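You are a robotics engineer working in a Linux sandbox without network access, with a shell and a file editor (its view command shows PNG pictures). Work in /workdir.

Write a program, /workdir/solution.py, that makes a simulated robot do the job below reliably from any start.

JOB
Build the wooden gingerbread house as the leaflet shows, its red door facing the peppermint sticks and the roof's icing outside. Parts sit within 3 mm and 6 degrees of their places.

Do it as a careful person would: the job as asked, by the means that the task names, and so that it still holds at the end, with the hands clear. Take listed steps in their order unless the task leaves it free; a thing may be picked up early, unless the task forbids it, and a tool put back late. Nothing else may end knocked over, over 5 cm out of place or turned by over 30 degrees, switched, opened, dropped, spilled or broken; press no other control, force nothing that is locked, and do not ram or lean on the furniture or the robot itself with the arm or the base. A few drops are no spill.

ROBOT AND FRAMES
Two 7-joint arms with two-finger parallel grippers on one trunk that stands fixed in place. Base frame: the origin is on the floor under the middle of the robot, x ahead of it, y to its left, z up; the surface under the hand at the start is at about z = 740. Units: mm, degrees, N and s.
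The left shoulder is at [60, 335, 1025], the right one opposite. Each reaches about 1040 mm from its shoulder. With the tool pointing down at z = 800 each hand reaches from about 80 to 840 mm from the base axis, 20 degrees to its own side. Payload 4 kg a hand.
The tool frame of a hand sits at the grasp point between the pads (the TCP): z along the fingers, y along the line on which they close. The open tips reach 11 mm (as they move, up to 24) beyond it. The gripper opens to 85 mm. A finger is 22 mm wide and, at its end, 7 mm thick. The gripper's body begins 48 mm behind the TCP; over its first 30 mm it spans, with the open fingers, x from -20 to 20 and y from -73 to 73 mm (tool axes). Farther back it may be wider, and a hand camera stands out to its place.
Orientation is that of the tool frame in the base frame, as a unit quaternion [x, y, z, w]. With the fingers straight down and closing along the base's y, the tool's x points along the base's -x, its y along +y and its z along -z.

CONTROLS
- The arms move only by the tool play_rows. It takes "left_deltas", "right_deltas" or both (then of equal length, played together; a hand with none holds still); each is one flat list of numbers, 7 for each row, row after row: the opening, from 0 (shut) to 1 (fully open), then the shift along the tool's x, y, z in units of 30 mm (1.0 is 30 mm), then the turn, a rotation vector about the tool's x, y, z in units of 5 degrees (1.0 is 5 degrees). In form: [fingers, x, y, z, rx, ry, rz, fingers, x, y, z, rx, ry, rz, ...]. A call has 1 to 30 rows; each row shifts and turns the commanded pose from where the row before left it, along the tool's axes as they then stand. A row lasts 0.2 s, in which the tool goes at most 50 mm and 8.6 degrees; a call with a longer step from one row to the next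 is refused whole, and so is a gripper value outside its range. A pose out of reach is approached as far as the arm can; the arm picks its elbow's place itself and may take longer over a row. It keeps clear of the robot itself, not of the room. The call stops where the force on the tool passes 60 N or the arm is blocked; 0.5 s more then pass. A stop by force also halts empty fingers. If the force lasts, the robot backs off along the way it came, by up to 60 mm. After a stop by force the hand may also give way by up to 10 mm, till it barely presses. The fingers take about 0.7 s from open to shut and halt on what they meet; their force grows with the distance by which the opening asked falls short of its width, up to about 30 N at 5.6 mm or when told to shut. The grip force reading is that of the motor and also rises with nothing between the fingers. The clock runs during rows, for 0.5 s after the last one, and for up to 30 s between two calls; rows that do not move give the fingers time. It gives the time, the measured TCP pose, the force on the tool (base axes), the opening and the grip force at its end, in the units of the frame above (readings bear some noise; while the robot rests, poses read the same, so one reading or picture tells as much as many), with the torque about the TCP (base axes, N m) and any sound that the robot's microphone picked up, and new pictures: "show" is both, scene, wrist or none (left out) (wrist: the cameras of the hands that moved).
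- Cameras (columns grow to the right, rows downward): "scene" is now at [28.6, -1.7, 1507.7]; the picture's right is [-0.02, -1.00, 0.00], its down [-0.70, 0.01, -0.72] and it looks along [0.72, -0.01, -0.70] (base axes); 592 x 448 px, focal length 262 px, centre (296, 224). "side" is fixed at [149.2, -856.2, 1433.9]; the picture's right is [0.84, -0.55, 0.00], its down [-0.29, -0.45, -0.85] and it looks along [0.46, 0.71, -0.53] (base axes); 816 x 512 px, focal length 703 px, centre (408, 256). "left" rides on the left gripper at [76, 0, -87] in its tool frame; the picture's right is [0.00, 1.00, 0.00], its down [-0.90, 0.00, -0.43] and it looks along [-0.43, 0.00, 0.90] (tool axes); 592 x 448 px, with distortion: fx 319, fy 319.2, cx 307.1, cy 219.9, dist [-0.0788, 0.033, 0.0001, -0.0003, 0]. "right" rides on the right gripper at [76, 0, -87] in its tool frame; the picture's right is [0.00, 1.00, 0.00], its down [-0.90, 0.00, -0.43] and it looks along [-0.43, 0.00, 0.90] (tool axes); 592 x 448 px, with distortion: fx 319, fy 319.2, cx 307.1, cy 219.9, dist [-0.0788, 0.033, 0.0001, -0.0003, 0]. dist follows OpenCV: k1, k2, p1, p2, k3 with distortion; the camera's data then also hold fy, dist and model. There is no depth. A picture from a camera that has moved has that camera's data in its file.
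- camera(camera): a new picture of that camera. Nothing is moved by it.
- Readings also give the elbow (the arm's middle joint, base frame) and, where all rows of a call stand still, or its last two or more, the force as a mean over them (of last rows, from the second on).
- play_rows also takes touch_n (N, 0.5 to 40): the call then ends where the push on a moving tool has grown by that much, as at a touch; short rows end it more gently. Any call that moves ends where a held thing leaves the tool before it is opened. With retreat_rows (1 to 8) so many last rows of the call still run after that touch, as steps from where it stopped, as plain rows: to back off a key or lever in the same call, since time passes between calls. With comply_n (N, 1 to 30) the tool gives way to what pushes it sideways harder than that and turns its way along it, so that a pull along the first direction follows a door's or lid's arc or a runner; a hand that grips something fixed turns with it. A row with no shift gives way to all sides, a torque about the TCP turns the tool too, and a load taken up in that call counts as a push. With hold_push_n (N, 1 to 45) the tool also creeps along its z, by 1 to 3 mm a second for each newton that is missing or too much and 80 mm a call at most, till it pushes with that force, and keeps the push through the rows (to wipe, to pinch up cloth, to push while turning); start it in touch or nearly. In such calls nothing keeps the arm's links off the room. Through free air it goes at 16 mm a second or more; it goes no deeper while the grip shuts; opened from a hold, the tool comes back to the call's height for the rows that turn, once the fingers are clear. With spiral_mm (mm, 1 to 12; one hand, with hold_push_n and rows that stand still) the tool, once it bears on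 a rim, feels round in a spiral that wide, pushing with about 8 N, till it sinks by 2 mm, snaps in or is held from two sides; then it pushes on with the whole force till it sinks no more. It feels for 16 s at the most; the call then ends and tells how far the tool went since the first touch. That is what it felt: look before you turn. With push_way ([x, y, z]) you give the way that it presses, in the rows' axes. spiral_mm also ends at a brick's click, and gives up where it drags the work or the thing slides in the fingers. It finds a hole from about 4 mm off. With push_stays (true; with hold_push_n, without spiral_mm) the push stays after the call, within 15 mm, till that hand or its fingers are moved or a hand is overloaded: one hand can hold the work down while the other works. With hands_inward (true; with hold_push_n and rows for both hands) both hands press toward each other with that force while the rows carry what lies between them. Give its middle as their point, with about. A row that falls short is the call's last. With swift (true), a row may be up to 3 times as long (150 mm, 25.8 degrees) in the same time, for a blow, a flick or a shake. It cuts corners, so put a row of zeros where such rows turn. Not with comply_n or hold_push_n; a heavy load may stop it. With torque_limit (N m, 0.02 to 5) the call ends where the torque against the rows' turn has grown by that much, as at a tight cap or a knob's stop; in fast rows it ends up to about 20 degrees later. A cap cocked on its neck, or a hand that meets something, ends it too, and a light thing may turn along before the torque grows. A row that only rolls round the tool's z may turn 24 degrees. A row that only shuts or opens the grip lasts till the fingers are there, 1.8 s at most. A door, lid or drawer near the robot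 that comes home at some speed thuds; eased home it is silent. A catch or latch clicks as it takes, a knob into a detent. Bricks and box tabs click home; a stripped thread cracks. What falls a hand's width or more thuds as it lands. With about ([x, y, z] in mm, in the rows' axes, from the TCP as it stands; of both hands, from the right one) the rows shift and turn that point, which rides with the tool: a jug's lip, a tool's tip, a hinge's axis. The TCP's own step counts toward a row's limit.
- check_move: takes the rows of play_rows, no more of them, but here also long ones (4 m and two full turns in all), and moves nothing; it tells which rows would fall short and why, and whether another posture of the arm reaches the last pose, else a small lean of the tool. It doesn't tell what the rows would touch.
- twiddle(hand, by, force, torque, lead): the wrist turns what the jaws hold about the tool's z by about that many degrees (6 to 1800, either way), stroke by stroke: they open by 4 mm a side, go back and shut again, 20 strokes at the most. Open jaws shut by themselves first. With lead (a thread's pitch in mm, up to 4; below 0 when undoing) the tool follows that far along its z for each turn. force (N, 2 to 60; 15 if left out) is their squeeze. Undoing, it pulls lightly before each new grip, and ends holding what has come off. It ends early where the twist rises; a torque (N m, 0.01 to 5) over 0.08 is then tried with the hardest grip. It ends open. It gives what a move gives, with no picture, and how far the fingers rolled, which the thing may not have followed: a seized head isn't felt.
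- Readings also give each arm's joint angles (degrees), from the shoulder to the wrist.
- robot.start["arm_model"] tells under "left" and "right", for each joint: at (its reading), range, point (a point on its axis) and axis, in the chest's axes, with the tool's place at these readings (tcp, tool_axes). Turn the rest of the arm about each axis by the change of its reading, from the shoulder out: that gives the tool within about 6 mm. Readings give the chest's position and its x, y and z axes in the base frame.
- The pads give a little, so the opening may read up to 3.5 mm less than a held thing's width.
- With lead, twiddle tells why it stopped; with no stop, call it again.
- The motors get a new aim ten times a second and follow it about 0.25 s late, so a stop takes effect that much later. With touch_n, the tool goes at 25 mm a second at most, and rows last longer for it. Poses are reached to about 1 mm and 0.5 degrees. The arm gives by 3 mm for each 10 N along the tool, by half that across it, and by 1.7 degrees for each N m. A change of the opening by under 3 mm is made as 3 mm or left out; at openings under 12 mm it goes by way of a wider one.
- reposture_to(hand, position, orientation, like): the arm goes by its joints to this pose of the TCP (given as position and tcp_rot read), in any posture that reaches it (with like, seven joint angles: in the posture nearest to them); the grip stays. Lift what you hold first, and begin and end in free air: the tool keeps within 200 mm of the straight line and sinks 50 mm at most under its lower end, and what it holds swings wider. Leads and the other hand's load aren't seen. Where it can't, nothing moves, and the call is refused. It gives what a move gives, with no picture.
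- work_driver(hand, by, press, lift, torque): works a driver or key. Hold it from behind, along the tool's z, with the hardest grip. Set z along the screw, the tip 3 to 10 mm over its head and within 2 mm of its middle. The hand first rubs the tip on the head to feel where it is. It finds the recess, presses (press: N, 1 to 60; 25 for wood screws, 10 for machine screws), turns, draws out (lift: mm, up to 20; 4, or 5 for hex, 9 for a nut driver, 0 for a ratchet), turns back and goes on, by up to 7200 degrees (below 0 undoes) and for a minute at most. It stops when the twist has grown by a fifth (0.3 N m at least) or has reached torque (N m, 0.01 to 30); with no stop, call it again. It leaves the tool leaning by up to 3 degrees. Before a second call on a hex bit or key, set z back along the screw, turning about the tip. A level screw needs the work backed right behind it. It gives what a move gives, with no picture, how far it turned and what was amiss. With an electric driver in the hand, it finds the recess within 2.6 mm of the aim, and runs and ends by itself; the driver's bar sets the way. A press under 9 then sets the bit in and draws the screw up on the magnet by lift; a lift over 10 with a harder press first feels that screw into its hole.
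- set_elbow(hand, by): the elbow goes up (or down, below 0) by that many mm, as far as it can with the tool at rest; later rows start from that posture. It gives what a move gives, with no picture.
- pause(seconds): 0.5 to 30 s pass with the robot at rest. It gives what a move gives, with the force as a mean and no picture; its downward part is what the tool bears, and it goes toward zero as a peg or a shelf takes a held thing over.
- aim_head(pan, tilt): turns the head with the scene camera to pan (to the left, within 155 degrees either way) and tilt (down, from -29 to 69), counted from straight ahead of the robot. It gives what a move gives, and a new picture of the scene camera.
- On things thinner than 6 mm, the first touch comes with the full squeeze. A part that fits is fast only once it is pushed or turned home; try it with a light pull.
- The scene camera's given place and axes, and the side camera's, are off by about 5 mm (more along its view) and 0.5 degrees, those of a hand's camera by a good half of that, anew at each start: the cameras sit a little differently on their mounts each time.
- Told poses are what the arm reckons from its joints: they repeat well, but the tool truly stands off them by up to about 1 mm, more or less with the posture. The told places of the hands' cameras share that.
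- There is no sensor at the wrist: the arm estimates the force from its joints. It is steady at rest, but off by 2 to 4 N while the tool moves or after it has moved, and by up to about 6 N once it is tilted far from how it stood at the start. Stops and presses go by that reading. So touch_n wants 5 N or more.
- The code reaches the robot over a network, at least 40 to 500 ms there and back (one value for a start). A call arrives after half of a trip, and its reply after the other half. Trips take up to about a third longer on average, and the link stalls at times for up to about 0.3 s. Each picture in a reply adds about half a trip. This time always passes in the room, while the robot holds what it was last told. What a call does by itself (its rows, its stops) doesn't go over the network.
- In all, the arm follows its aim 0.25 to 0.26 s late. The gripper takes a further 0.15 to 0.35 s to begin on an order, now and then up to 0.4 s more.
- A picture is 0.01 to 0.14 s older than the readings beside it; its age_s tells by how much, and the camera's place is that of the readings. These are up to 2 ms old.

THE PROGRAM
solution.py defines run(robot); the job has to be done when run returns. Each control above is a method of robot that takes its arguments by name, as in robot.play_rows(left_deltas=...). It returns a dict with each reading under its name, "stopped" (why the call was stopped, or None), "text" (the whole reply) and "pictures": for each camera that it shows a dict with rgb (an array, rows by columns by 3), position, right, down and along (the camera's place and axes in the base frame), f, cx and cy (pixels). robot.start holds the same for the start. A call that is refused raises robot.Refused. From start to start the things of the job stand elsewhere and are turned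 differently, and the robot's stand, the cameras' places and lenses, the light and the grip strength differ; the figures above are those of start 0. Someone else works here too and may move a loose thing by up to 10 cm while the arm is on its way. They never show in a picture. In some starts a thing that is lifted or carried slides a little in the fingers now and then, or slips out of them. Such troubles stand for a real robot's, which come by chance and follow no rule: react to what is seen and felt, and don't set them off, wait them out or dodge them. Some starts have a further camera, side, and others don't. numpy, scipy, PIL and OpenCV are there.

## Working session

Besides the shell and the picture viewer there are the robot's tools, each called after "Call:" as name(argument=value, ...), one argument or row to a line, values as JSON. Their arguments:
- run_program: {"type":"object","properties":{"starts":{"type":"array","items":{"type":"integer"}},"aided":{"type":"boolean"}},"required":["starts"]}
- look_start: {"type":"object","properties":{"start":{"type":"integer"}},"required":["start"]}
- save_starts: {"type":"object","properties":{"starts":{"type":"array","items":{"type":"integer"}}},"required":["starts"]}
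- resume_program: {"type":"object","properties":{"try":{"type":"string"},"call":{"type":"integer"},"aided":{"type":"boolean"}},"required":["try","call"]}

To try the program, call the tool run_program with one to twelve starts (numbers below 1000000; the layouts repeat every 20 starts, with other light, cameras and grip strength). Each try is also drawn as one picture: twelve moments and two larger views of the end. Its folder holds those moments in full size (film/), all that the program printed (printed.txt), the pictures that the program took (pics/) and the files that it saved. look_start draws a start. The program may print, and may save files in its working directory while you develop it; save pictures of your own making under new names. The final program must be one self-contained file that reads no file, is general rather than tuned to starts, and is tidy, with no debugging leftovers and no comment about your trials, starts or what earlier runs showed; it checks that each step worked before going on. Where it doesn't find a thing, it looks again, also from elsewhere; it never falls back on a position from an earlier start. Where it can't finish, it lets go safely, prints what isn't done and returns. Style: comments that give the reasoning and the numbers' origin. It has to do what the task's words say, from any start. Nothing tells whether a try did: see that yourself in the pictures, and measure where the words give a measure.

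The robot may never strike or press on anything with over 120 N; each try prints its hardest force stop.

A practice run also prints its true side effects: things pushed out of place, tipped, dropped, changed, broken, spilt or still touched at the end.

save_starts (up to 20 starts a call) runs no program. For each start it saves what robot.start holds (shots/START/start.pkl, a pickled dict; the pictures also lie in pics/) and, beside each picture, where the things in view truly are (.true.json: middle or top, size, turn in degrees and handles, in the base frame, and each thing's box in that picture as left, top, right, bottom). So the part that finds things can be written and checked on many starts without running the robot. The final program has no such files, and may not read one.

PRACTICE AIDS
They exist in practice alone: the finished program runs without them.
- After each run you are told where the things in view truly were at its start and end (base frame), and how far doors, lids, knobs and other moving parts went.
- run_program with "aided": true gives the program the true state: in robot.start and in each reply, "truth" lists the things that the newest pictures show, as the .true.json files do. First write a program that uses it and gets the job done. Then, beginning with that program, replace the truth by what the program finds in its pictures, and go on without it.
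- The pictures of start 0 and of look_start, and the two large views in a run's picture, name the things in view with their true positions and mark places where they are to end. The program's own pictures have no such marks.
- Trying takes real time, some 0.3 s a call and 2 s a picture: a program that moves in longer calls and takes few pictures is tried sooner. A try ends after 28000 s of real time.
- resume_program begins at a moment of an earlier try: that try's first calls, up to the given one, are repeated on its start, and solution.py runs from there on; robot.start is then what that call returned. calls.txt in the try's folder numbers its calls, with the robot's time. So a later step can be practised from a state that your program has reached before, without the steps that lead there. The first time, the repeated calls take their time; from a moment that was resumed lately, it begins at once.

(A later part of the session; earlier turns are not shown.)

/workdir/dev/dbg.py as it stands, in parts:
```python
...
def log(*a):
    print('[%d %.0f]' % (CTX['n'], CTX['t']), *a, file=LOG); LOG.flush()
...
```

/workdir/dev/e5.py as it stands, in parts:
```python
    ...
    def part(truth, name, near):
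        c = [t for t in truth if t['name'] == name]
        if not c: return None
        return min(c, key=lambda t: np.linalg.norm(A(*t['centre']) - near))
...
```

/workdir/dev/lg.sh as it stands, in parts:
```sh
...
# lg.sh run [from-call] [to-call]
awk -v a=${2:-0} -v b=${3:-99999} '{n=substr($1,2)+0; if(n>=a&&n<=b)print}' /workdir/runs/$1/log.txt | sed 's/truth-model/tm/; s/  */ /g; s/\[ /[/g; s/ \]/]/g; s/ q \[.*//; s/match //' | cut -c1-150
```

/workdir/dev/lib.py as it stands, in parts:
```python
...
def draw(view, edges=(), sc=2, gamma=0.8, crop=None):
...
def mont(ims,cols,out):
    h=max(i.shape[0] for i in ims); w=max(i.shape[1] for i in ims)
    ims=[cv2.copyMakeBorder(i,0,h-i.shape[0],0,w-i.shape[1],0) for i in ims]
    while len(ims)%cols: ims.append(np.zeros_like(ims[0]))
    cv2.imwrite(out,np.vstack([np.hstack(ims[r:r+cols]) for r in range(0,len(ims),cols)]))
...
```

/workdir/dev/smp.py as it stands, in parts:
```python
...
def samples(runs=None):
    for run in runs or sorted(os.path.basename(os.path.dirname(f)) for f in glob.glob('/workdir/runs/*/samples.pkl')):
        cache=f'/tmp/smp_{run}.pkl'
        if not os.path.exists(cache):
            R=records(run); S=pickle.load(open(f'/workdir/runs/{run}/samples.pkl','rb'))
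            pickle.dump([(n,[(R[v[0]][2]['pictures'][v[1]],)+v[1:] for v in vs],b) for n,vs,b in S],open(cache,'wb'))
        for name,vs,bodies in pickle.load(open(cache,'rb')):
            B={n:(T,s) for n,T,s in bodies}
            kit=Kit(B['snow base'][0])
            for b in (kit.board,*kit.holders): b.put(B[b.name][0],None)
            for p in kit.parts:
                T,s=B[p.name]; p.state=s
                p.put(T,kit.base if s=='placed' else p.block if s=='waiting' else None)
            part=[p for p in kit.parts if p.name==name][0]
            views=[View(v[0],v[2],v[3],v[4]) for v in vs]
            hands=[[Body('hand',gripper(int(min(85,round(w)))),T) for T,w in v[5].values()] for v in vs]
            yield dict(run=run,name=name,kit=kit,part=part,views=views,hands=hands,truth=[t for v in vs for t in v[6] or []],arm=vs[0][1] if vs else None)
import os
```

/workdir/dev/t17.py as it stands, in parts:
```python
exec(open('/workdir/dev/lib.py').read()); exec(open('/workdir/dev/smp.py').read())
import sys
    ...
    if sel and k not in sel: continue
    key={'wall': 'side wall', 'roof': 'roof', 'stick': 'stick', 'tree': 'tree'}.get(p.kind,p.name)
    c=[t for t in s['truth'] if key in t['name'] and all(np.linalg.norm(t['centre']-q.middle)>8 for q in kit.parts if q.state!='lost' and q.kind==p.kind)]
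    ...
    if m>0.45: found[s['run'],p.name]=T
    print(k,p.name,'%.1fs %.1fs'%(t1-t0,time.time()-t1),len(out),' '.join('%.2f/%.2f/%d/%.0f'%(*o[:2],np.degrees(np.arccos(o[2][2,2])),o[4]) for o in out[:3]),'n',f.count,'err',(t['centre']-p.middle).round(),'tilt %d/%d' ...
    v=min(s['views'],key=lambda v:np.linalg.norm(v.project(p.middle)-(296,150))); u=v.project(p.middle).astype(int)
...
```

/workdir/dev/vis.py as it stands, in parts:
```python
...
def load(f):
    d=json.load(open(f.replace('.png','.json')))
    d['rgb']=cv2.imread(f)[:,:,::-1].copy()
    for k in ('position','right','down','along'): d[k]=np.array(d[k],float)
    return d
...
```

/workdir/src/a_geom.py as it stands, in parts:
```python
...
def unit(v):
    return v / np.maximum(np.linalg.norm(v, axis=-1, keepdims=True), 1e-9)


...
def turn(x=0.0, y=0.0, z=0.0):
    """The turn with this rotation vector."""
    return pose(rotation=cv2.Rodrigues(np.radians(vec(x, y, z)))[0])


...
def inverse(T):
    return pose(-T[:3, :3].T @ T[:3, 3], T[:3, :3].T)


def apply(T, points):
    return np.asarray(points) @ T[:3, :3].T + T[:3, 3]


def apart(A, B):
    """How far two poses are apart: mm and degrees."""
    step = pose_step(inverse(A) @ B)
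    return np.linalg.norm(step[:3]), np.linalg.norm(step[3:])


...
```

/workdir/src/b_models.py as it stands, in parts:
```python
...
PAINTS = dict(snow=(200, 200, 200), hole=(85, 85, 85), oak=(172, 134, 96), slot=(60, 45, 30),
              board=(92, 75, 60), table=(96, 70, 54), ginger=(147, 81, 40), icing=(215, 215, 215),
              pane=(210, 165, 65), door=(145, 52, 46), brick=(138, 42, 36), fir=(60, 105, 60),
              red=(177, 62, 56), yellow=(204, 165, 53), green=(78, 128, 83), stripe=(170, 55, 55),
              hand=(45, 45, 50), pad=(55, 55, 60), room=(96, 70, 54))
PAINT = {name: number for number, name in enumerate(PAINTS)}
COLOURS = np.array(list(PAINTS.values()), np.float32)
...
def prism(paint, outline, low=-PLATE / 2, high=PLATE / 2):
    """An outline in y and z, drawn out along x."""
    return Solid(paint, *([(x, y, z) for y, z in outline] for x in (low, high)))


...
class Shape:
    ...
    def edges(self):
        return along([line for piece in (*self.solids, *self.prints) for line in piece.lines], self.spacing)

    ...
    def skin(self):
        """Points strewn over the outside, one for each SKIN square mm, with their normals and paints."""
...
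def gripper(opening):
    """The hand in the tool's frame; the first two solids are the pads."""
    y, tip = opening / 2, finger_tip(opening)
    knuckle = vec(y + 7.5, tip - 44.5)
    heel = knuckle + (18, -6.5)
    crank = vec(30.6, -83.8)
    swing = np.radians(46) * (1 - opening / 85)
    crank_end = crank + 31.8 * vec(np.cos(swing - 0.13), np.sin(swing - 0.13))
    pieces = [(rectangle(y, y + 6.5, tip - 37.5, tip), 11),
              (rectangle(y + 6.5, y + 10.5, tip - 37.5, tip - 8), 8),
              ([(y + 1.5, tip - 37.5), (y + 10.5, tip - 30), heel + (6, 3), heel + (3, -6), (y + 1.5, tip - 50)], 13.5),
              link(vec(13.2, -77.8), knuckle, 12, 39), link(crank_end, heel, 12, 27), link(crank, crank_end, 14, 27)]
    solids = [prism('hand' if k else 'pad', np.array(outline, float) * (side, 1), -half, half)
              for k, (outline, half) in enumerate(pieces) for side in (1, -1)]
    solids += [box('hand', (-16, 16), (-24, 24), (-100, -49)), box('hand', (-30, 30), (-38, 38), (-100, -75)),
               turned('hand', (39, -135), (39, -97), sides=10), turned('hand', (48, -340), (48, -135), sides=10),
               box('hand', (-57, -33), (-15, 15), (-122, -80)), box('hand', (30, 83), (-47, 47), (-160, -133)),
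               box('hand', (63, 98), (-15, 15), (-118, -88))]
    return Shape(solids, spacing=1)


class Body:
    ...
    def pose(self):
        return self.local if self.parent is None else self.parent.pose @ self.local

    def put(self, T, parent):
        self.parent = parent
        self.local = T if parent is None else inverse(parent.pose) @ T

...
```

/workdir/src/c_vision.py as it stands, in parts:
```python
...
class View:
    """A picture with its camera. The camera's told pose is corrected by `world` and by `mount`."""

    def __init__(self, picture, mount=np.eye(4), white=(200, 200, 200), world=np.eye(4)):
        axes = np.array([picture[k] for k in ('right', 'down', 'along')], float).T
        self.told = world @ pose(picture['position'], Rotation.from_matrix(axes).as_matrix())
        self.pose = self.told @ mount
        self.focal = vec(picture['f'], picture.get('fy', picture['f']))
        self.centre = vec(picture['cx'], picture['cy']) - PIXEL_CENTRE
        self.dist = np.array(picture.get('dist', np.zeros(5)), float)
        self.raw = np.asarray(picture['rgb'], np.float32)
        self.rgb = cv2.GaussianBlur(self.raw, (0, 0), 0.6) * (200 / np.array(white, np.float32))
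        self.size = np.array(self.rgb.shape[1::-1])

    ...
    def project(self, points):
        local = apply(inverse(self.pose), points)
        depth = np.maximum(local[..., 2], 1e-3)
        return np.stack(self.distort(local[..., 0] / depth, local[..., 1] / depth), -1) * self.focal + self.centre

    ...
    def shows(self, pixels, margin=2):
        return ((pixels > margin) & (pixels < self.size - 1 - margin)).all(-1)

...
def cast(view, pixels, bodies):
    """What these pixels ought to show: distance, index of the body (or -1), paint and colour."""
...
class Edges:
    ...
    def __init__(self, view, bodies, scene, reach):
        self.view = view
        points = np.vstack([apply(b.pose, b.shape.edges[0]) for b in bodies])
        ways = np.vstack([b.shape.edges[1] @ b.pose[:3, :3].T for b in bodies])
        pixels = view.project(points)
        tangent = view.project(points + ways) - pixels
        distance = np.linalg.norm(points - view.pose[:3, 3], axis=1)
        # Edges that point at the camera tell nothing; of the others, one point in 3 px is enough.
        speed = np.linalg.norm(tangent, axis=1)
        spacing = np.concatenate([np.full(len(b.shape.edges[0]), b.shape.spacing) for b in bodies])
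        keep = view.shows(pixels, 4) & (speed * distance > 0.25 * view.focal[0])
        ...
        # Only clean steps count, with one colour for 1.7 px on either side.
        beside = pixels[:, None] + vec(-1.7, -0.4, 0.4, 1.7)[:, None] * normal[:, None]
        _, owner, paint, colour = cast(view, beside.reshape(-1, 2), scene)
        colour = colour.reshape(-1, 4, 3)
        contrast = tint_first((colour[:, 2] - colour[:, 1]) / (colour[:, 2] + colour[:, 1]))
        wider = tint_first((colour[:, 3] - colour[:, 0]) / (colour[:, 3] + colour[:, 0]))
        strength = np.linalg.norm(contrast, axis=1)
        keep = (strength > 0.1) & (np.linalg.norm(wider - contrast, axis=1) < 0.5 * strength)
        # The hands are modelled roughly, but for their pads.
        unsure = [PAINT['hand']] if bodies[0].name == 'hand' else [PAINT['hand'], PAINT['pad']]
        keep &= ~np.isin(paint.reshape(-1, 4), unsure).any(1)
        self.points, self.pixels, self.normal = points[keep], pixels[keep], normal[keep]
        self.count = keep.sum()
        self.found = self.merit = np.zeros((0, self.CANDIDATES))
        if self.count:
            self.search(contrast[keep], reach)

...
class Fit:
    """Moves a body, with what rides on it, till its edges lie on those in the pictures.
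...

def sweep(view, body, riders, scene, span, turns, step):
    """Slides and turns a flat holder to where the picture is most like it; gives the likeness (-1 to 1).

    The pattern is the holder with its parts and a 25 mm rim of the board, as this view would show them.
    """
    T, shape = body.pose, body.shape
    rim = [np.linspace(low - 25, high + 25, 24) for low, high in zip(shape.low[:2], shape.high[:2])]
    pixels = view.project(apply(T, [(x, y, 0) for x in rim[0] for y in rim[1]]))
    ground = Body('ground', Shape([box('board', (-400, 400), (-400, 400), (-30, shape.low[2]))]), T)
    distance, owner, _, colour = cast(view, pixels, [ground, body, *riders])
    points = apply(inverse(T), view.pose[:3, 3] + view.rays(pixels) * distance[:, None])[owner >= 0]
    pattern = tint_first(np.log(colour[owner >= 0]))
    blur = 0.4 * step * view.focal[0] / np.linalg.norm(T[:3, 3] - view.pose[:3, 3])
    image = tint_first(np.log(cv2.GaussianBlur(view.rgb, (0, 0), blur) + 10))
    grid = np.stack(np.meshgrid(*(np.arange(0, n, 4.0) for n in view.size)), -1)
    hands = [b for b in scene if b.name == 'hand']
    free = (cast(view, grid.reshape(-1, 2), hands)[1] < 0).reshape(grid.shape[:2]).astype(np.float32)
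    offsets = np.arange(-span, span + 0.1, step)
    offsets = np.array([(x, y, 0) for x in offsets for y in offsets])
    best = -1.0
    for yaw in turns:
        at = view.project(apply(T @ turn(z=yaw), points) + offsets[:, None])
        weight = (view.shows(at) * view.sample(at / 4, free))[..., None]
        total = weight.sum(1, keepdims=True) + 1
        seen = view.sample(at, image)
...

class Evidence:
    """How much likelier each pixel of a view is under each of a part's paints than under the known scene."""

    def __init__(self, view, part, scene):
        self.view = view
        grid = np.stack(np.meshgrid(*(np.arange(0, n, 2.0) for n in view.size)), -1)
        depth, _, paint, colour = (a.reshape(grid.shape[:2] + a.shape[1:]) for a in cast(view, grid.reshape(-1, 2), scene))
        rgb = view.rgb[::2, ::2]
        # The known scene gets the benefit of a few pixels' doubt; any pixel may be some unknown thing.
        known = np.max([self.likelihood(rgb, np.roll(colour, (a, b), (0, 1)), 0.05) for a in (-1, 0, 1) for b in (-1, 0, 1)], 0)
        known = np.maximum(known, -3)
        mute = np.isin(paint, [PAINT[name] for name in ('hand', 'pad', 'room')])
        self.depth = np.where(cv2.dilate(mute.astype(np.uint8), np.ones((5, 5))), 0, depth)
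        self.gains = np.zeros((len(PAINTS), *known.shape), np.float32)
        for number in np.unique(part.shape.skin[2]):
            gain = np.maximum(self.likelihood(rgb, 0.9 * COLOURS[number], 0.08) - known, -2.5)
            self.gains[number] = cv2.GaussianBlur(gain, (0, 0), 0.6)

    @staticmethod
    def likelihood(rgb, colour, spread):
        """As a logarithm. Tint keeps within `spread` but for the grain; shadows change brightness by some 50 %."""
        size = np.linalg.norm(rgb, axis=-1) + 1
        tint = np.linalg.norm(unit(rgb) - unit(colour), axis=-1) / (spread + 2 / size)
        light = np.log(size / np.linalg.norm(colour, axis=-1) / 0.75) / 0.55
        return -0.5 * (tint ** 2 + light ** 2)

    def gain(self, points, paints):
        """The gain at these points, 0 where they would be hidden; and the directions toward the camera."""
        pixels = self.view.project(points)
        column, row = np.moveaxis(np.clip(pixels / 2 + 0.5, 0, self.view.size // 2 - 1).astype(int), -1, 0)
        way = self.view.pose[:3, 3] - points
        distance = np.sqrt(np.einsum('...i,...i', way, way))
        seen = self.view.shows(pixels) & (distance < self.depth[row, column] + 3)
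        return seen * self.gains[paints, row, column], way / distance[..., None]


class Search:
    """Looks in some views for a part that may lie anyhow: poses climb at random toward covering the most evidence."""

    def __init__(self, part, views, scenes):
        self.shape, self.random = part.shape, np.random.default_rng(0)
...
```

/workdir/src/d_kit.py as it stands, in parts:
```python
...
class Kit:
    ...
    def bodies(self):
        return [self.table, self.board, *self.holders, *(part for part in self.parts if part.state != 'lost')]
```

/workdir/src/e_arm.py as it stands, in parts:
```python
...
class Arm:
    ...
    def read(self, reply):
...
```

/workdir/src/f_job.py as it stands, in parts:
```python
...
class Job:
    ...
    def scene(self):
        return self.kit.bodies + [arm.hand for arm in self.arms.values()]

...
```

```bash
cd /workdir; python - <<'EOF'
s=open('src/c_vision.py').read()
s=s[:s.index('class Evidence:')]
s=s.replace('''    """A picture with its camera. The camera's told pose is corrected by `world` and by `mount`."""

    def __init__(self, picture, mount=np.eye(4), white=(200, 200, 200), world=np.eye(4)):
''','''    """A picture with its camera. The camera's told pose is corrected by `world` and by `mount`."""

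    def __init__(self, picture, mount=np.eye(4), white=(200, 200, 200), world=np.eye(4)):
        self.hands = []     # as they stood when it was taken
''')
s=s.replace('''        self.view = view
        points = np.vstack([apply(b.pose, b.shape.edges[0]) for b in bodies])''','''        self.view, scene = view, scene + view.hands
        points = np.vstack([apply(b.pose, b.shape.edges[0]) for b in bodies])''')
s=s.replace('''        # The hands are modelled roughly, but for their pads.
        unsure = [PAINT['hand']] if bodies[0].name == 'hand' else [PAINT['hand'], PAINT['pad']]
        keep &= ~np.isin(paint.reshape(-1, 4), unsure).any(1)
''','''        keep &= (paint.reshape(-1, 4) != PAINT['hand']).all(1)      # the hands are modelled too roughly
''')
s=s.replace("def sweep(view, body, riders, scene, span, turns, step):","def sweep(view, body, riders, span, turns, step):")
s=s.replace("""    hands = [b for b in scene if b.name == 'hand']
    free = (cast(view, grid.reshape(-1, 2), hands)[1] < 0)""","""    free = (cast(view, grid.reshape(-1, 2), view.hands)[1] < 0)""")
s+='''class Evidence:
    """How much likelier each pixel of a view is under each of a part's paints than under the known scene."""

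    def __init__(self, view, part, scene):
        self.view = view
        grid = np.stack(np.meshgrid(*(np.arange(0, n, 2.0) for n in view.size)), -1)
        expected = cast(view, grid.reshape(-1, 2), scene + view.hands)
        depth, _, paint, colour = (column.reshape(grid.shape[:2] + column.shape[1:]) for column in expected)
        mute = np.isin(paint, (PAINT['hand'], PAINT['room']))
        self.depth = np.where(cv2.dilate(mute.astype(np.uint8), np.ones((5, 5))), 0, depth)
        rgb = view.rgb[::2, ::2]
        # The known scene gets the benefit of a few pixels' doubt, and any pixel may be some unknown thing.
        known = np.max([self.likelihood(rgb, np.roll(colour, (a, b), (0, 1)), 0.05) for a in (-1, 0, 1) for b in (-1, 0, 1)], 0)
        known = np.maximum(known, -3)
        # A stick's stripes blur into pink when they are seen from its end.
        blend = self.likelihood(rgb, COLOURS[part.shape.skin[2]].mean(0), 0.08) - (1 if part.kind == 'stick' else 9)
        self.gains = np.zeros((len(PAINTS), *known.shape), np.float32)
        for number in np.unique(part.shape.skin[2]):
            own = np.maximum(self.likelihood(rgb, 0.9 * COLOURS[number], 0.08), blend)
            self.gains[number] = cv2.GaussianBlur(np.maximum(own - known, -2.5), (0, 0), 0.6)

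    @staticmethod
    def likelihood(rgb, colour, spread):
        """As a logarithm. Tint keeps within `spread` but for the grain; shadows change brightness by some 50 %."""
        size = np.linalg.norm(rgb, axis=-1) + 1
        tint = np.linalg.norm(unit(rgb) - unit(colour), axis=-1) / (spread + 2 / size)
        light = np.log(size / np.linalg.norm(colour, axis=-1) / 0.75) / 0.55
        return -0.5 * (tint ** 2 + light ** 2)

    def gain(self, points, paints, normals=None):
        """The gain at these points, 0 where they would be hidden; with normals, weighted by the pixels they cover."""
        pixels = self.view.project(points)
        column, row = np.moveaxis(np.clip(pixels / 2 + 0.5, 0, self.view.size // 2 - 1).astype(int), -1, 0)
        way = self.view.pose[:3, 3] - points
        distance = np.sqrt(np.einsum('...i,...i', way, way))
        gain = (self.view.shows(pixels) & (distance < self.depth[row, column] + 3)) * self.gains[paints, row, column]
        if normals is None:
            return gain
        return gain * np.maximum(np.einsum('...i,...i', way, normals), 0) / distance * (300 / np.maximum(distance, 100)) ** 2


class Search:
    """Looks in some views for a part that may lie anyhow: poses climb at random toward covering the most evidence."""

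    def __init__(self, part, views, scene):
        self.shape, self.random = part.shape, np.random.default_rng(len(views))
        self.evidence = [Evidence(view, part, scene) for view in views]

    def scores(self, middles, turns, count):
        points, normals, paints = (column[:count] for column in self.shape.skin)
        matrices = turns.as_matrix().transpose(0, 2, 1)
        points, normals = (points - self.shape.middle) @ matrices + middles[:, None], normals @ matrices
        return np.mean([evidence.gain(points, paints, normals).mean(1) for evidence in self.evidence], 0)

    def climb(self, middles, turns, keep, count, stride, swing):
        """Climbs from the best `keep` poses, judged by `count` points; gives them back with their scores."""
        best = self.scores(middles, turns, count)
        order = np.argsort(-best)[:keep]
        middles, turns, best = middles[order], turns[order], best[order]
        for _ in range(24):
            scale = self.random.uniform(0.2, 1, (len(best), 1))
            moved = middles + scale * self.random.normal(0, stride * self.shape.radius, middles.shape)
            swung = Rotation.from_rotvec(scale * self.random.normal(0, swing, middles.shape), degrees=True) * turns
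            tried = self.scores(moved, swung, count)
            better = tried > best
            middles[better], turns[better], best[better] = moved[better], swung[better], tried[better]
        return middles, turns, best

    def poses(self, cells):
        """Likely poses of the part, somewhere among these points, the best first."""
        paints = np.unique(self.shape.skin[2])
        votes = sum(np.max([evidence.gain(cells, paint) for paint in paints], 0) for evidence in self.evidence)
        votes = np.maximum(votes, 0.01) ** 4
        middles = cells[self.random.choice(len(cells), 2000, p=votes / votes.sum())]
        turns = Rotation.random(len(middles), random_state=self.random)
        for keep, count, stride, swing in ((700, 60, 0.2, 30), (300, 120, 0.15, 20), (80, 250, 0.08, 10), (20, 500, 0.04, 5)):
            middles, turns, best = self.climb(middles, turns, keep, count, stride, swing)
        # The parts look much alike when turned over or round, so the best pose is tried in all those ways, and upright.
        first = best.argmax()
        over = Rotation.from_euler('zx', list(itertools.product(range(0, 360, 90), range(0, 360, 30))), degrees=True)
        upright = Rotation.from_euler('z', range(0, 360, 30), degrees=True)
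        turns = Rotation.concatenate([turns[first] * over, upright, turns])
        middles = np.vstack([np.tile(middles[first], (len(over) + len(upright), 1)), middles])
        for count, stride, swing in ((250, 0.1, 3), (500, 0.04, 2)):
            middles, turns, best = self.climb(middles, turns, len(middles), count, stride, swing)
        return [pose(middles[k], turns[k].as_matrix()) @ pose(-self.shape.middle)
                for k in np.argsort(-best) if best[k] >= best.max() - 0.45 * abs(best.max())]


def best_fit(part, views, scene, trials):
    """Fits the part from each trial pose that is unlike those before, and leaves it where most edges are explained."""
    fits, tried = [], []
    for T in trials:
        turns = (0, 180) if part.kind == 'stick' else part.turns
        if len(tried) < 25 and not any(mm < 12 and degrees < 15 for U in tried for yaw in turns
                                       for mm, degrees in [apart(T @ turn(z=yaw), U)]):
            tried.append(T)
            part.put(T, part.parent)
            fit = Fit(part, views, scene, (3, 3, 3, 5, 5, 5), T @ pose(part.shape.middle), reaches=(10, 6, 3))
            fits.append((fit.count * (fit.match - 0.45), fit, part.pose))
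    _, fit, T = max(fits, key=lambda entry: entry[0])
    part.put(T, part.parent)
    return fit


def locate(part, views, scene, cells):
    """Puts the part where the views show it, among these points, and gives the fit."""
    others = [body for body in scene if body is not part]
    best_fit(part, views, others + [part], Search(part, views, others).poses(cells))
    middle = pose(part.shape.middle * (0, 1, 1))
    flips = (turn(), turn(x=180), turn(y=180), turn(z=180))
    return best_fit(part, views, others + [part], [part.pose @ middle @ flip @ inverse(middle) for flip in flips])


'''
open('src/c_vision.py','w').write(s)
s=open('src/b_models.py').read()
s=s.replace("hand=(45, 45, 50), pad=(55, 55, 60), room","hand=(45, 45, 50), room").replace("prism('hand' if k else 'pad', ","prism('hand', ").replace("for k, (outline, half) in enumerate(pieces) for side","for outline, half in pieces for side").replace('''"""The hand in the tool's frame; the first two solids are the pads."""''','''"""The hand in the tool's frame: pads and finger links, then palm, wrist and camera."""''')
open('src/b_models.py','w').write(s)
s=open('dev/smp.py').read()
s=s.replace("            yield dict","            for v,h in zip(views,hands): v.hands=h\n            yield dict")
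open('dev/smp.py','w').write(s)
EOF
cat > dev/t16.py <<'EOF'
exec(open('/workdir/dev/lib.py').read()); exec(open('/workdir/dev/smp.py').read())
import sys
ims=[]; found={}
sel=[int(a) for a in sys.argv[1:]]
for k,s in enumerate(samples()):
    p=s['part']; kit=s['kit']
    for q in kit.parts:
        if (s['run'],q.name) in found: q.put(found[s['run'],q.name],None); q.state='loose'
    if sel and k not in sel: continue
    key={'wall': 'side wall', 'roof': 'roof', 'stick': 'stick', 'tree': 'tree'}.get(p.kind,p.name)
    c=[t for t in s['truth'] if key in t['name'] and all(np.linalg.norm(t['centre']-q.middle)>8 for q in kit.parts if q.state!='lost' and q.kind==p.kind)]
    t=min(c,key=lambda t:np.linalg.norm(t['centre']-p.middle))
    t0=time.time()
    cells=np.mgrid[-200:200:5,-200:200:5,-35:130:5].reshape(3,-1).T+np.r_[p.middle[:2],kit.base.pose[2,3]]
    f=locate(p,s['views'],kit.bodies+[kit.backdrop],cells); T=p.pose
    if f.match>0.45: found[s['run'],p.name]=T
    print(k,p.name,'%.1fs'%(time.time()-t0),'%.2f'%f.match,'n',f.count,'err',(t['centre']-p.middle).round(),'tilt %d/%d'%(np.degrees(np.arccos(T[2,2])),t['tilt']))
if not sel: pickle.dump(found,open('/workdir/dev/found.pkl','wb'))
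EOF
python dev/t16.py
```

```text
0 door gable 5.2s 0.72 n 552 err [-1. -1.  0.] tilt 91/90
1 left wall 3.2s 0.83 n 883 err [-1.  0.  1.] tilt 92/93
2 left roof panel 4.4s 0.73 n 575 err [-1. -0.  1.] tilt 49/50
3 chimney 3.3s 0.72 n 337 err [-1. -0.  1.] tilt 84/83
4 left tree 2.5s 0.74 n 271 err [-1.  0.  0.] tilt 47/47
5 yellow gumdrop 4.1s 0.86 n 154 err [ 0. -0.  1.] tilt 97/94
6 window gable 4.5s 0.90 n 944 err [-0. -2. -1.] tilt 24/25
7 window gable 3.9s 0.83 n 1373 err [0. 0. 0.] tilt 106/106
8 right wall 3.6s 0.85 n 762 err [0. 0. 0.] tilt 109/109
9 right roof panel 3.8s 0.93 n 1985 err [-0.  0.  0.] tilt 89/90
10 chimney 3.8s 0.80 n 346 err [-0.  1.  1.] tilt 88/89
11 left stick 3.1s 0.80 n 262 err [1. 4. 3.] tilt 116/64
12 red gumdrop 4.0s 0.75 n 146 err [1. 1. 0.] tilt 88/94
13 chimney 2.6s 0.94 n 250 err [0. 1. 1.] tilt 0/0
14 right stick 3.1s 0.90 n 326 err [-0.  0.  1.] tilt 90/90
15 right tree 2.8s 0.90 n 312 err [-2.  1.  2.] tilt 90/90
16 yellow gumdrop 4.0s 0.89 n 105 err [0. 0. 1.] tilt 2/0
17 green gumdrop 3.9s 0.88 n 155 err [-0.  0.  1.] tilt 92/94
18 chimney 3.0s 0.56 n 375 err [ 1. -0.  1.] tilt 87/89
19 right stick 2.9s 0.07 n 92 err [103.  85. -99.] tilt 134/0
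20 right tree 2.6s 0.56 n 278 err [-0. -1. -1.] tilt 103/105
21 yellow gumdrop 3.9s 0.85 n 145 err [ 2. -0. -1.] tilt 87/94
22 green gumdrop 3.7s 0.92 n 100 err [ 1. -1. -0.] tilt 1/0
23 chimney 3.3s 0.95 n 219 err [ 3. -0.  1.] tilt 88/89
24 right stick 2.7s 0.84 n 330 err [3. 0. 0.] tilt 90/90
25 right tree 2.2s 0.74 n 293 err [3. 0. 1.] tilt 86/87
26 yellow gumdrop 2.6s 0.76 n 17 err [-443. -459. -814.] tilt 68/94
27 green gumdrop 3.6s 0.99 n 99 err [ 2. -1.  1.] tilt 2/0
28 chimney 2.8s 0.72 n 317 err [-0. -1. -1.] tilt 90/89
29 right stick 3.0s 0.14 n 143 err [104.  55. -86.] tilt 163/0
30 right tree 2.2s 0.23 n 97 err [-32.  76. -78.] tilt 69/90
31 yellow gumdrop 3.6s 0.91 n 105 err [ 0.  1. -1.] tilt 1/0
32 green gumdrop 3.8s 0.90 n 102 err [-0.  0. -1.] tilt 0/0
```

```bash
cd /workdir; cat > dev/t17.py <<'EOF'
exec(open('/workdir/dev/lib.py').read()); exec(open('/workdir/dev/smp.py').read())
import sys
found=pickle.load(open('/workdir/dev/found.pkl','rb')); ims=[]
for k,s in enumerate(samples()):
    if str(k) not in sys.argv[1:]: continue
    p=s['part']; kit=s['kit']
    for q in kit.parts:
        if q.state=='lost' and q is not p and (s['run'],q.name) in found: q.put(found[s['run'],q.name],None); q.state='loose'
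    for v in s['views'][:2]:
        e=Evidence(v,p,kit.bodies+[kit.backdrop])
        g=np.stack([e.gains[PAINT['icing']],e.gains[PAINT['icing']],e.gains[PAINT['stripe']]],-1)*(e.depth>0)[...,None]
        ims+= [draw(v,sc=1),cv2.resize(np.clip(g*60+60,0,255).astype(np.uint8),None,fx=2,fy=2,interpolation=0)]
mont(ims,4,'v/a.png'); im=cv2.imread('v/a.png'); cv2.imwrite('v/a.png',cv2.resize(im,None,fx=.75,fy=.75,interpolation=cv2.INTER_AREA))
EOF
python dev/t17.py 19 29
```

```text
(no output)
```

View /workdir/v/a.png

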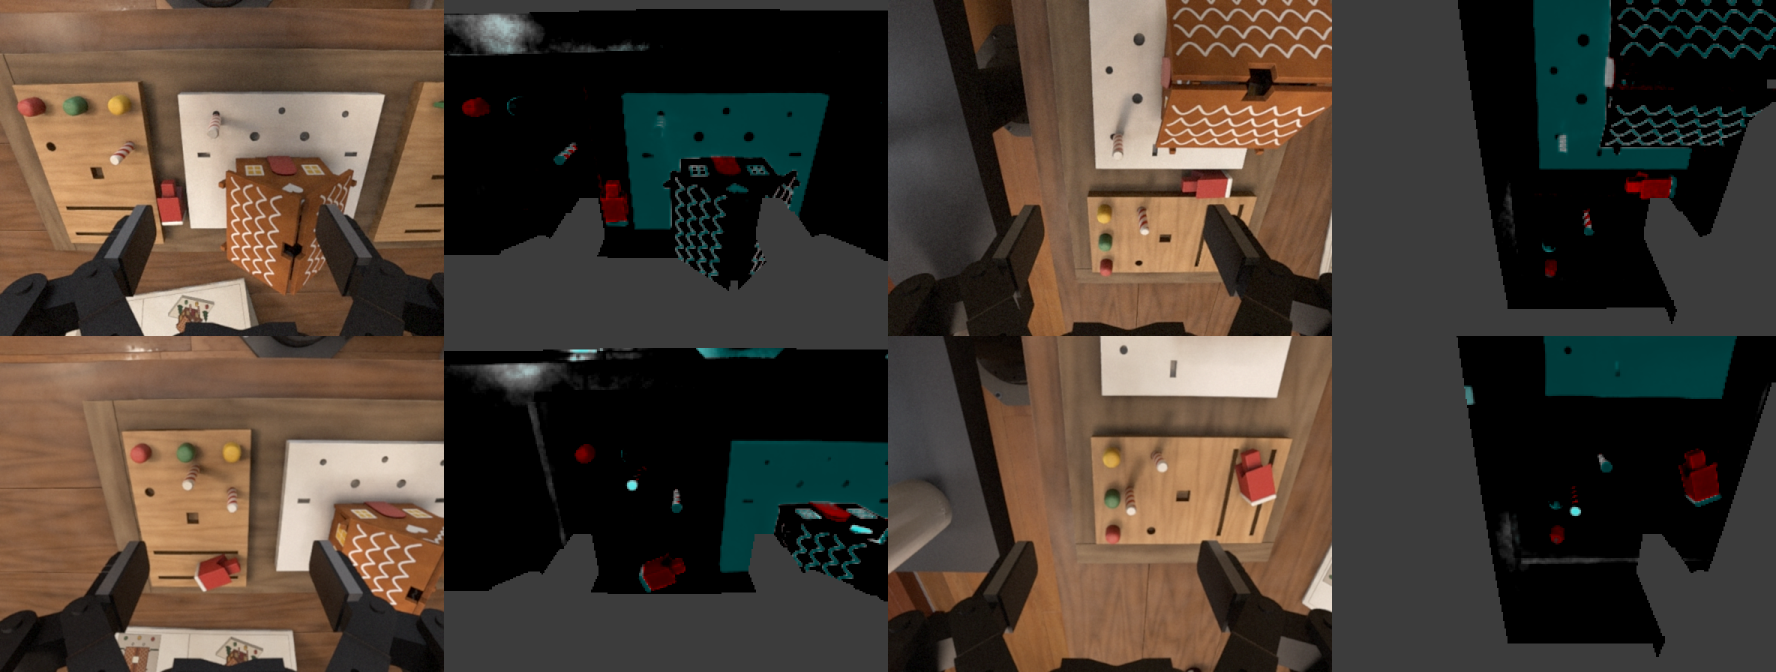

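```bash
cd /workdir; python - <<'EOF'
s=open('src/c_vision.py').read()
a=s.index("        # A stick's stripes blur"); b=s.index("    @staticmethod\n    def likelihood")
s=s[:a]+'''        # A stick's white sides take on the tint of what is near; it is then known by its stripes.
        least = -2.5
        if part.kind == 'stick':
            unexpected = self.stripiness(rgb) - cv2.dilate(self.stripiness(colour), np.ones((3, 3)))
            least = np.clip(unexpected / 0.012 - 2.5, least, 2)
        self.gains = np.zeros((len(PAINTS), *known.shape), np.float32)
        for number in np.unique(part.shape.skin[2]):
            gain = np.maximum(self.likelihood(rgb, 0.9 * COLOURS[number], 0.08) - known, least)
            self.gains[number] = cv2.GaussianBlur(gain, (0, 0), 0.6)

    @staticmethod
    def stripiness(rgb):
        redness = np.log((rgb[..., 0] + 30) / (rgb[..., 1] + 30))
        return cv2.GaussianBlur(abs(redness - cv2.GaussianBlur(redness, (0, 0), 1.5)), (0, 0), 1)

'''+s[b:]
open('src/c_vision.py','w').write(s)
EOF
python dev/t17.py 19 29; python dev/t16.py 9 10 11 13 14 18 19 23 24 28 29
```

```text
9 right roof panel 3.5s 0.93 n 1985 err [-0.  0.  0.] tilt 89/90
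10 chimney 3.8s 0.81 n 345 err [-0.  1.  1.] tilt 88/89
11 left stick 3.7s 0.80 n 255 err [1. 1. 1.] tilt 116/64
13 chimney 2.9s 0.94 n 250 err [0. 1. 1.] tilt 0/0
14 right stick 3.9s 0.89 n 328 err [-0.  0.  1.] tilt 88/90
18 chimney 3.5s 0.56 n 375 err [ 1. -0.  1.] tilt 87/89
19 right stick 3.1s 0.27 n 49 err [ 96.  96. -81.] tilt 153/0
23 chimney 3.9s 0.95 n 219 err [ 3. -0.  1.] tilt 88/89
24 right stick 3.8s 0.85 n 311 err [2. 0. 0.] tilt 90/90
28 chimney 3.0s 0.72 n 317 err [-0. -1. -1.] tilt 90/89
29 right stick 3.1s 0.66 n 164 err [-0.  1.  0.] tilt 0/0
```

View /workdir/v/a.png

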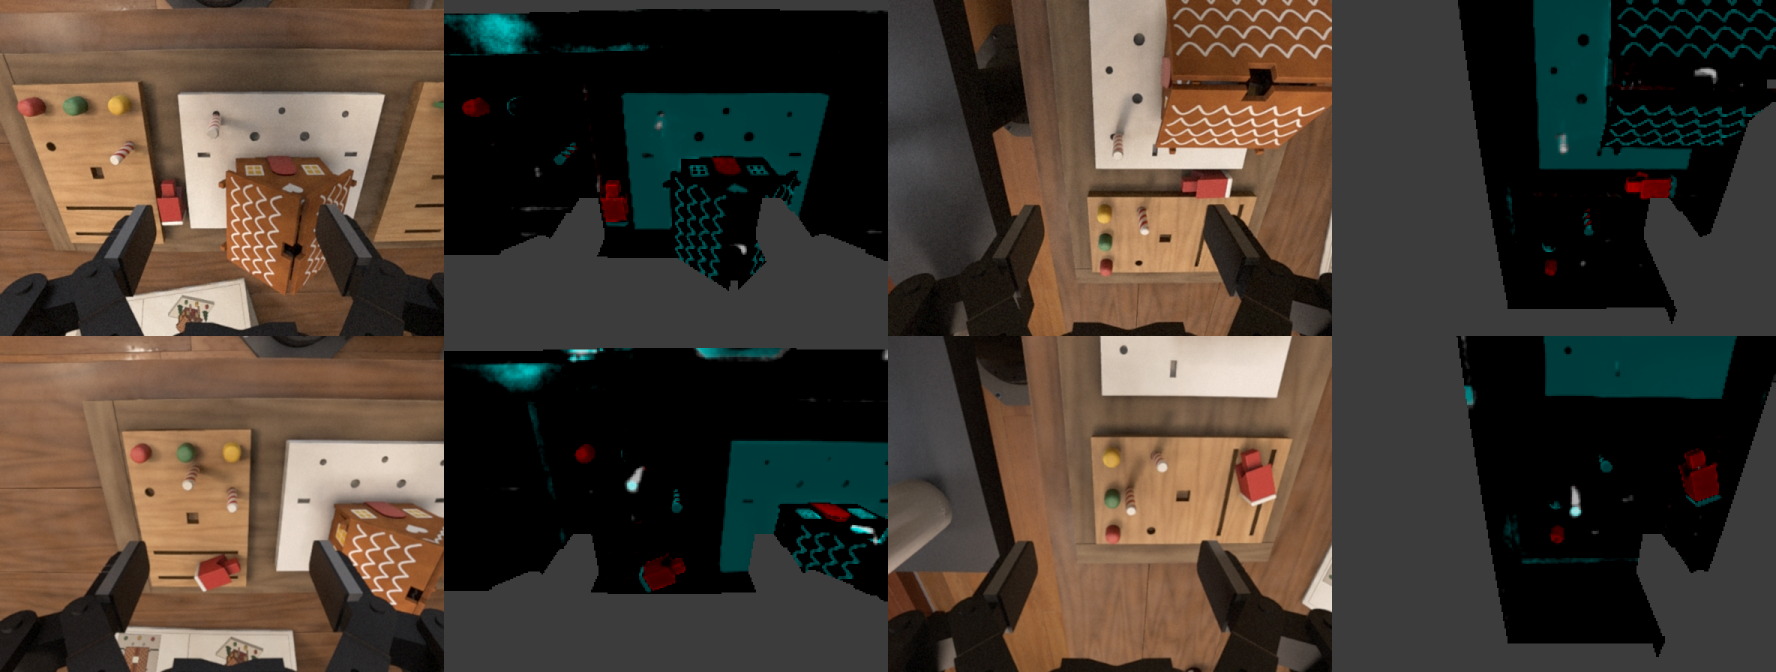

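```bash
cd /workdir; for r in 012_start39 013_start25 013_start27 013_start28 013_start29; do awk '/lay_roof/{f=1} /pick|TROUBLE/{f=0} f' runs/$r/log.txt | sed 's/truth-model/tm/; s/  */ /g; s/\[ /[/g; s/ \]/]/g; s/ q \[.*//; s/match //' | awk '/look_at_load/{c=0;next} /fit .* panel/{c++; if(c==1||c==5)print; next} /move right 5/{print}' | cut -c1-130; done; sed -n 1,30p dev/t13.py | cut -c1-160; ls shots | head -30 | tr '\n' ' '
```

```text
[149 192] fit right roof panel 0.86 n 105 [-0.16 0.22 0.13 0.07 -0.29 0.1] tm [0.24 0.33 0.9] yaw 0.0 tilt 15
[149 192] fit right roof panel 0.59 n 105 [-1.27 0.18 -2.09 -0.2 -0.94 -0.] tm [-1.29 2.61 10.14] yaw 0.0 tilt 15
[151 196] move right 5 TOUCH at [407.54 -144.99 914.51] err [0.29 0.87 5.23] 0.38 w 6.0
[173 224] fit left roof panel 0.93 n 120 [-0.69 0.16 1.61 0.11 2.62 0.16] tm [0.4 -0.28 1.12] yaw 179.0 tilt 15
[173 224] fit left roof panel 0.69 n 120 [-1.27 0.04 -2.47 -0.25 1.34 0.24] tm [1.29 -2.11 8.32] yaw 179.0 tilt 15
[175 228] move right 5 TOUCH at [453.48 -55.91 916.75] err [0.55 -0.79 4.37] 0.29 w 6.0
[155 214] fit right roof panel 0.94 n 427 [-0.23 0.21 0.38 -0.13 -0.22 0.35] tm [-0.94 0.65 1.41] yaw 0.0 tilt 15
[157 219] move right 5 TOUCH at [457.56 5.28 915.28] err [0.19 0.69 4.39] 0.25 w 6.1
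[163 227] fit right roof panel 0.91 n 574 [-0.26 -0.43 -0.19 -0.36 -0.31 -0.16] tm [-0.48 0.39 0.8] yaw 0.0 tilt 50
[179 247] fit left roof panel 0.92 n 429 [-0.29 0.39 -0.23 -0.14 -0.13 0.37] tm [-0.31 0.36 0.95] yaw 179.0 tilt 15
[181 252] move right 5 TOUCH at [501.47 94.75 915.46] err [-0.16 -0.23 4.06] 0.35 w 6.1
[187 260] fit left roof panel 0.96 n 592 [0.19 -0.58 -0.56 -0.14 -0.3 -0.05] tm [0. -0.04 0.58] yaw 180.0 tilt 50
[164 231] fit right roof panel 0.68 n 98 [-0.17 -0.02 0.44 0.09 -0.18 0.09] tm [0.33 -0.9 0.9] yaw 0.0 tilt 15
[166 236] move right 5 TOUCH at [456.33 56.13 914.88] err [0.58 0.53 4.5] 0.42 w 6.0
[172 245] fit right roof panel 0.90 n 565 [-0.07 -0.71 -0.02 -0.42 -0.28 0.01] tm [-0.15 -0.96 0.59] yaw 0.0 tilt 50
[188 266] fit left roof panel 0.83 n 100 [-0.22 0.09 0.04 0.04 -0.07 0.11] tm [1.01 -0.83 0.75] yaw 180.0 tilt 15
[190 271] move right 5 TOUCH at [500.2 145.89 915.35] err [0.09 -0.29 4.63] 0.35 w 6.0
[196 279] fit left roof panel 0.96 n 595 [0.08 -0.29 0.16 -0.03 -0.28 0.04] tm [0.92 -0.69 0.73] yaw -180.0 tilt 50
[160 224] fit right roof panel 0.79 n 85 [-0.02 -0.17 0.31 0.07 -0.25 -0.21] tm [1.38 0.79 0.96] yaw 0.0 tilt 15
[162 231] move right 5 TOUCH at [454.58 -44.16 915.16] err [0.05 1.1 4.67] 0.74 w 6.1
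[168 240] fit right roof panel 0.92 n 549 [0.01 0.04 0.72 -0. -0.28 -0.1] tm [1.16 0.46 0.49] yaw 0.0 tilt 50
[184 261] fit left roof panel 0.75 n 97 [-0.04 -0.31 1.68 -0.01 2.15 0.08] tm [0.86 0.22 -0.1] yaw 179.0 tilt 16
[186 266] move right 5 TOUCH at [501.29 44.36 916.36] err [1.7 -0.64 4.59] 0.43 w 6.1
[192 274] fit left roof panel 0.94 n 564 [-0.12 -0.28 -0.49 -0.04 -0.29 -0.11] tm [2.36 -0.35 0.69] yaw 180.0 tilt 50
[157 221] fit right roof panel 0.81 n 108 [-0.05 0.11 0.36 0.12 -0.12 -0.03] tm [-0.39 0.11 0.17] yaw 0.0 tilt 15
[159 226] move right 5 TOUCH at [456.78 -94.17 917.12] err [0.02 1.18 5.33] 0.31 w 6.0
[165 235] fit right roof panel 0.89 n 564 [-0.13 0.11 0.45 -0.02 -0.12 -0.07] tm [-0.82 -0.27 -0.39] yaw 0.0 tilt 50
[181 256] fit left roof panel 0.78 n 107 [-1.22 0.11 -0.24 0.16 -0.21 0.14] tm [0.38 -0.37 -0.17] yaw -180.0 tilt 15
[183 261] move right 5 at [501.24 -4.1 915.24] err [0.66 0.44 4.37] 0.56 w 6.0
[189 270] fit left roof panel 0.95 n 588 [0.12 -0.18 0.09 -0.08 -0.26 -0.09] tm [0.44 0.09 -0.09] yaw 180.0 tilt 50
exec(open('dev/lib.py').read())
class R: start=pickle.load(open('shots/0/start.pkl','rb'))
job=Job(R()); job.kit=Kit(shift(499,0,774)); kit=job.kit
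for a in job.arms.values(): a.hand.local=job.rest_pose(a)
def dense(w):
    return arm.rows(w,6,3)[1]
for part in kit.parts:
    arm=job.arms['left' if part.block is kit.blocks['left'] else 'right']
    o=job.other(arm); o.hand.local=job.rest_pose(o)
    g=upright_grasp(part.kind,arm.side*90); arm.opening=arm.width=g.opening
    r=job.route(arm,part.pose@g.pose@shift(z=-50))
    pg=min(job.gap(arm,T,30) for T in dense(r[:-1])[10:])
    arm.hand.local=part.pose@g.pose; part.put(part.pose,arm.hand); arm.load=part; part.state='held'; arm.grasp=g; arm.opening=0; arm.width=g.width
    arm.hand.local=lifted(arm.at,20)
    place=job.choose_place(arm,part) if part.kind!='roof' else roof_place(np.sign(part.place[1,3]),75)
    tool=kit.base.pose@place@inverse(part.local)
    away = 12 * unit(place[:2, 3] - (HOUSE_X, 0)) * (part.kind in ('stick', 'tree', 'gumdrop'))
    t=time.time()
    r2=job.route(arm,shift(*away,30+15*(part.kind=='chimney'))@tool@turn(z=-30*(part.kind=='wall')))
    t=time.time()-t
    print(part.name,'pick high %.0f gap %.1f'%(r[-2][2,3]-774,pg),'yaw',np.round(arm.yaw_and_lean(tool)[0]),'min gap %.1f'%min(job.gap(arm,T,30) for T in dense(
    arm.hand.local=tool@shift(z=-50); arm.load=None; part.parent=kit.base; part.state='placed'; part.local=place if part.kind!='roof' else part.place
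0 1 10 11 12 13 14 15 16 17 18 19 2 3 4 5 6 7 8 9 
```

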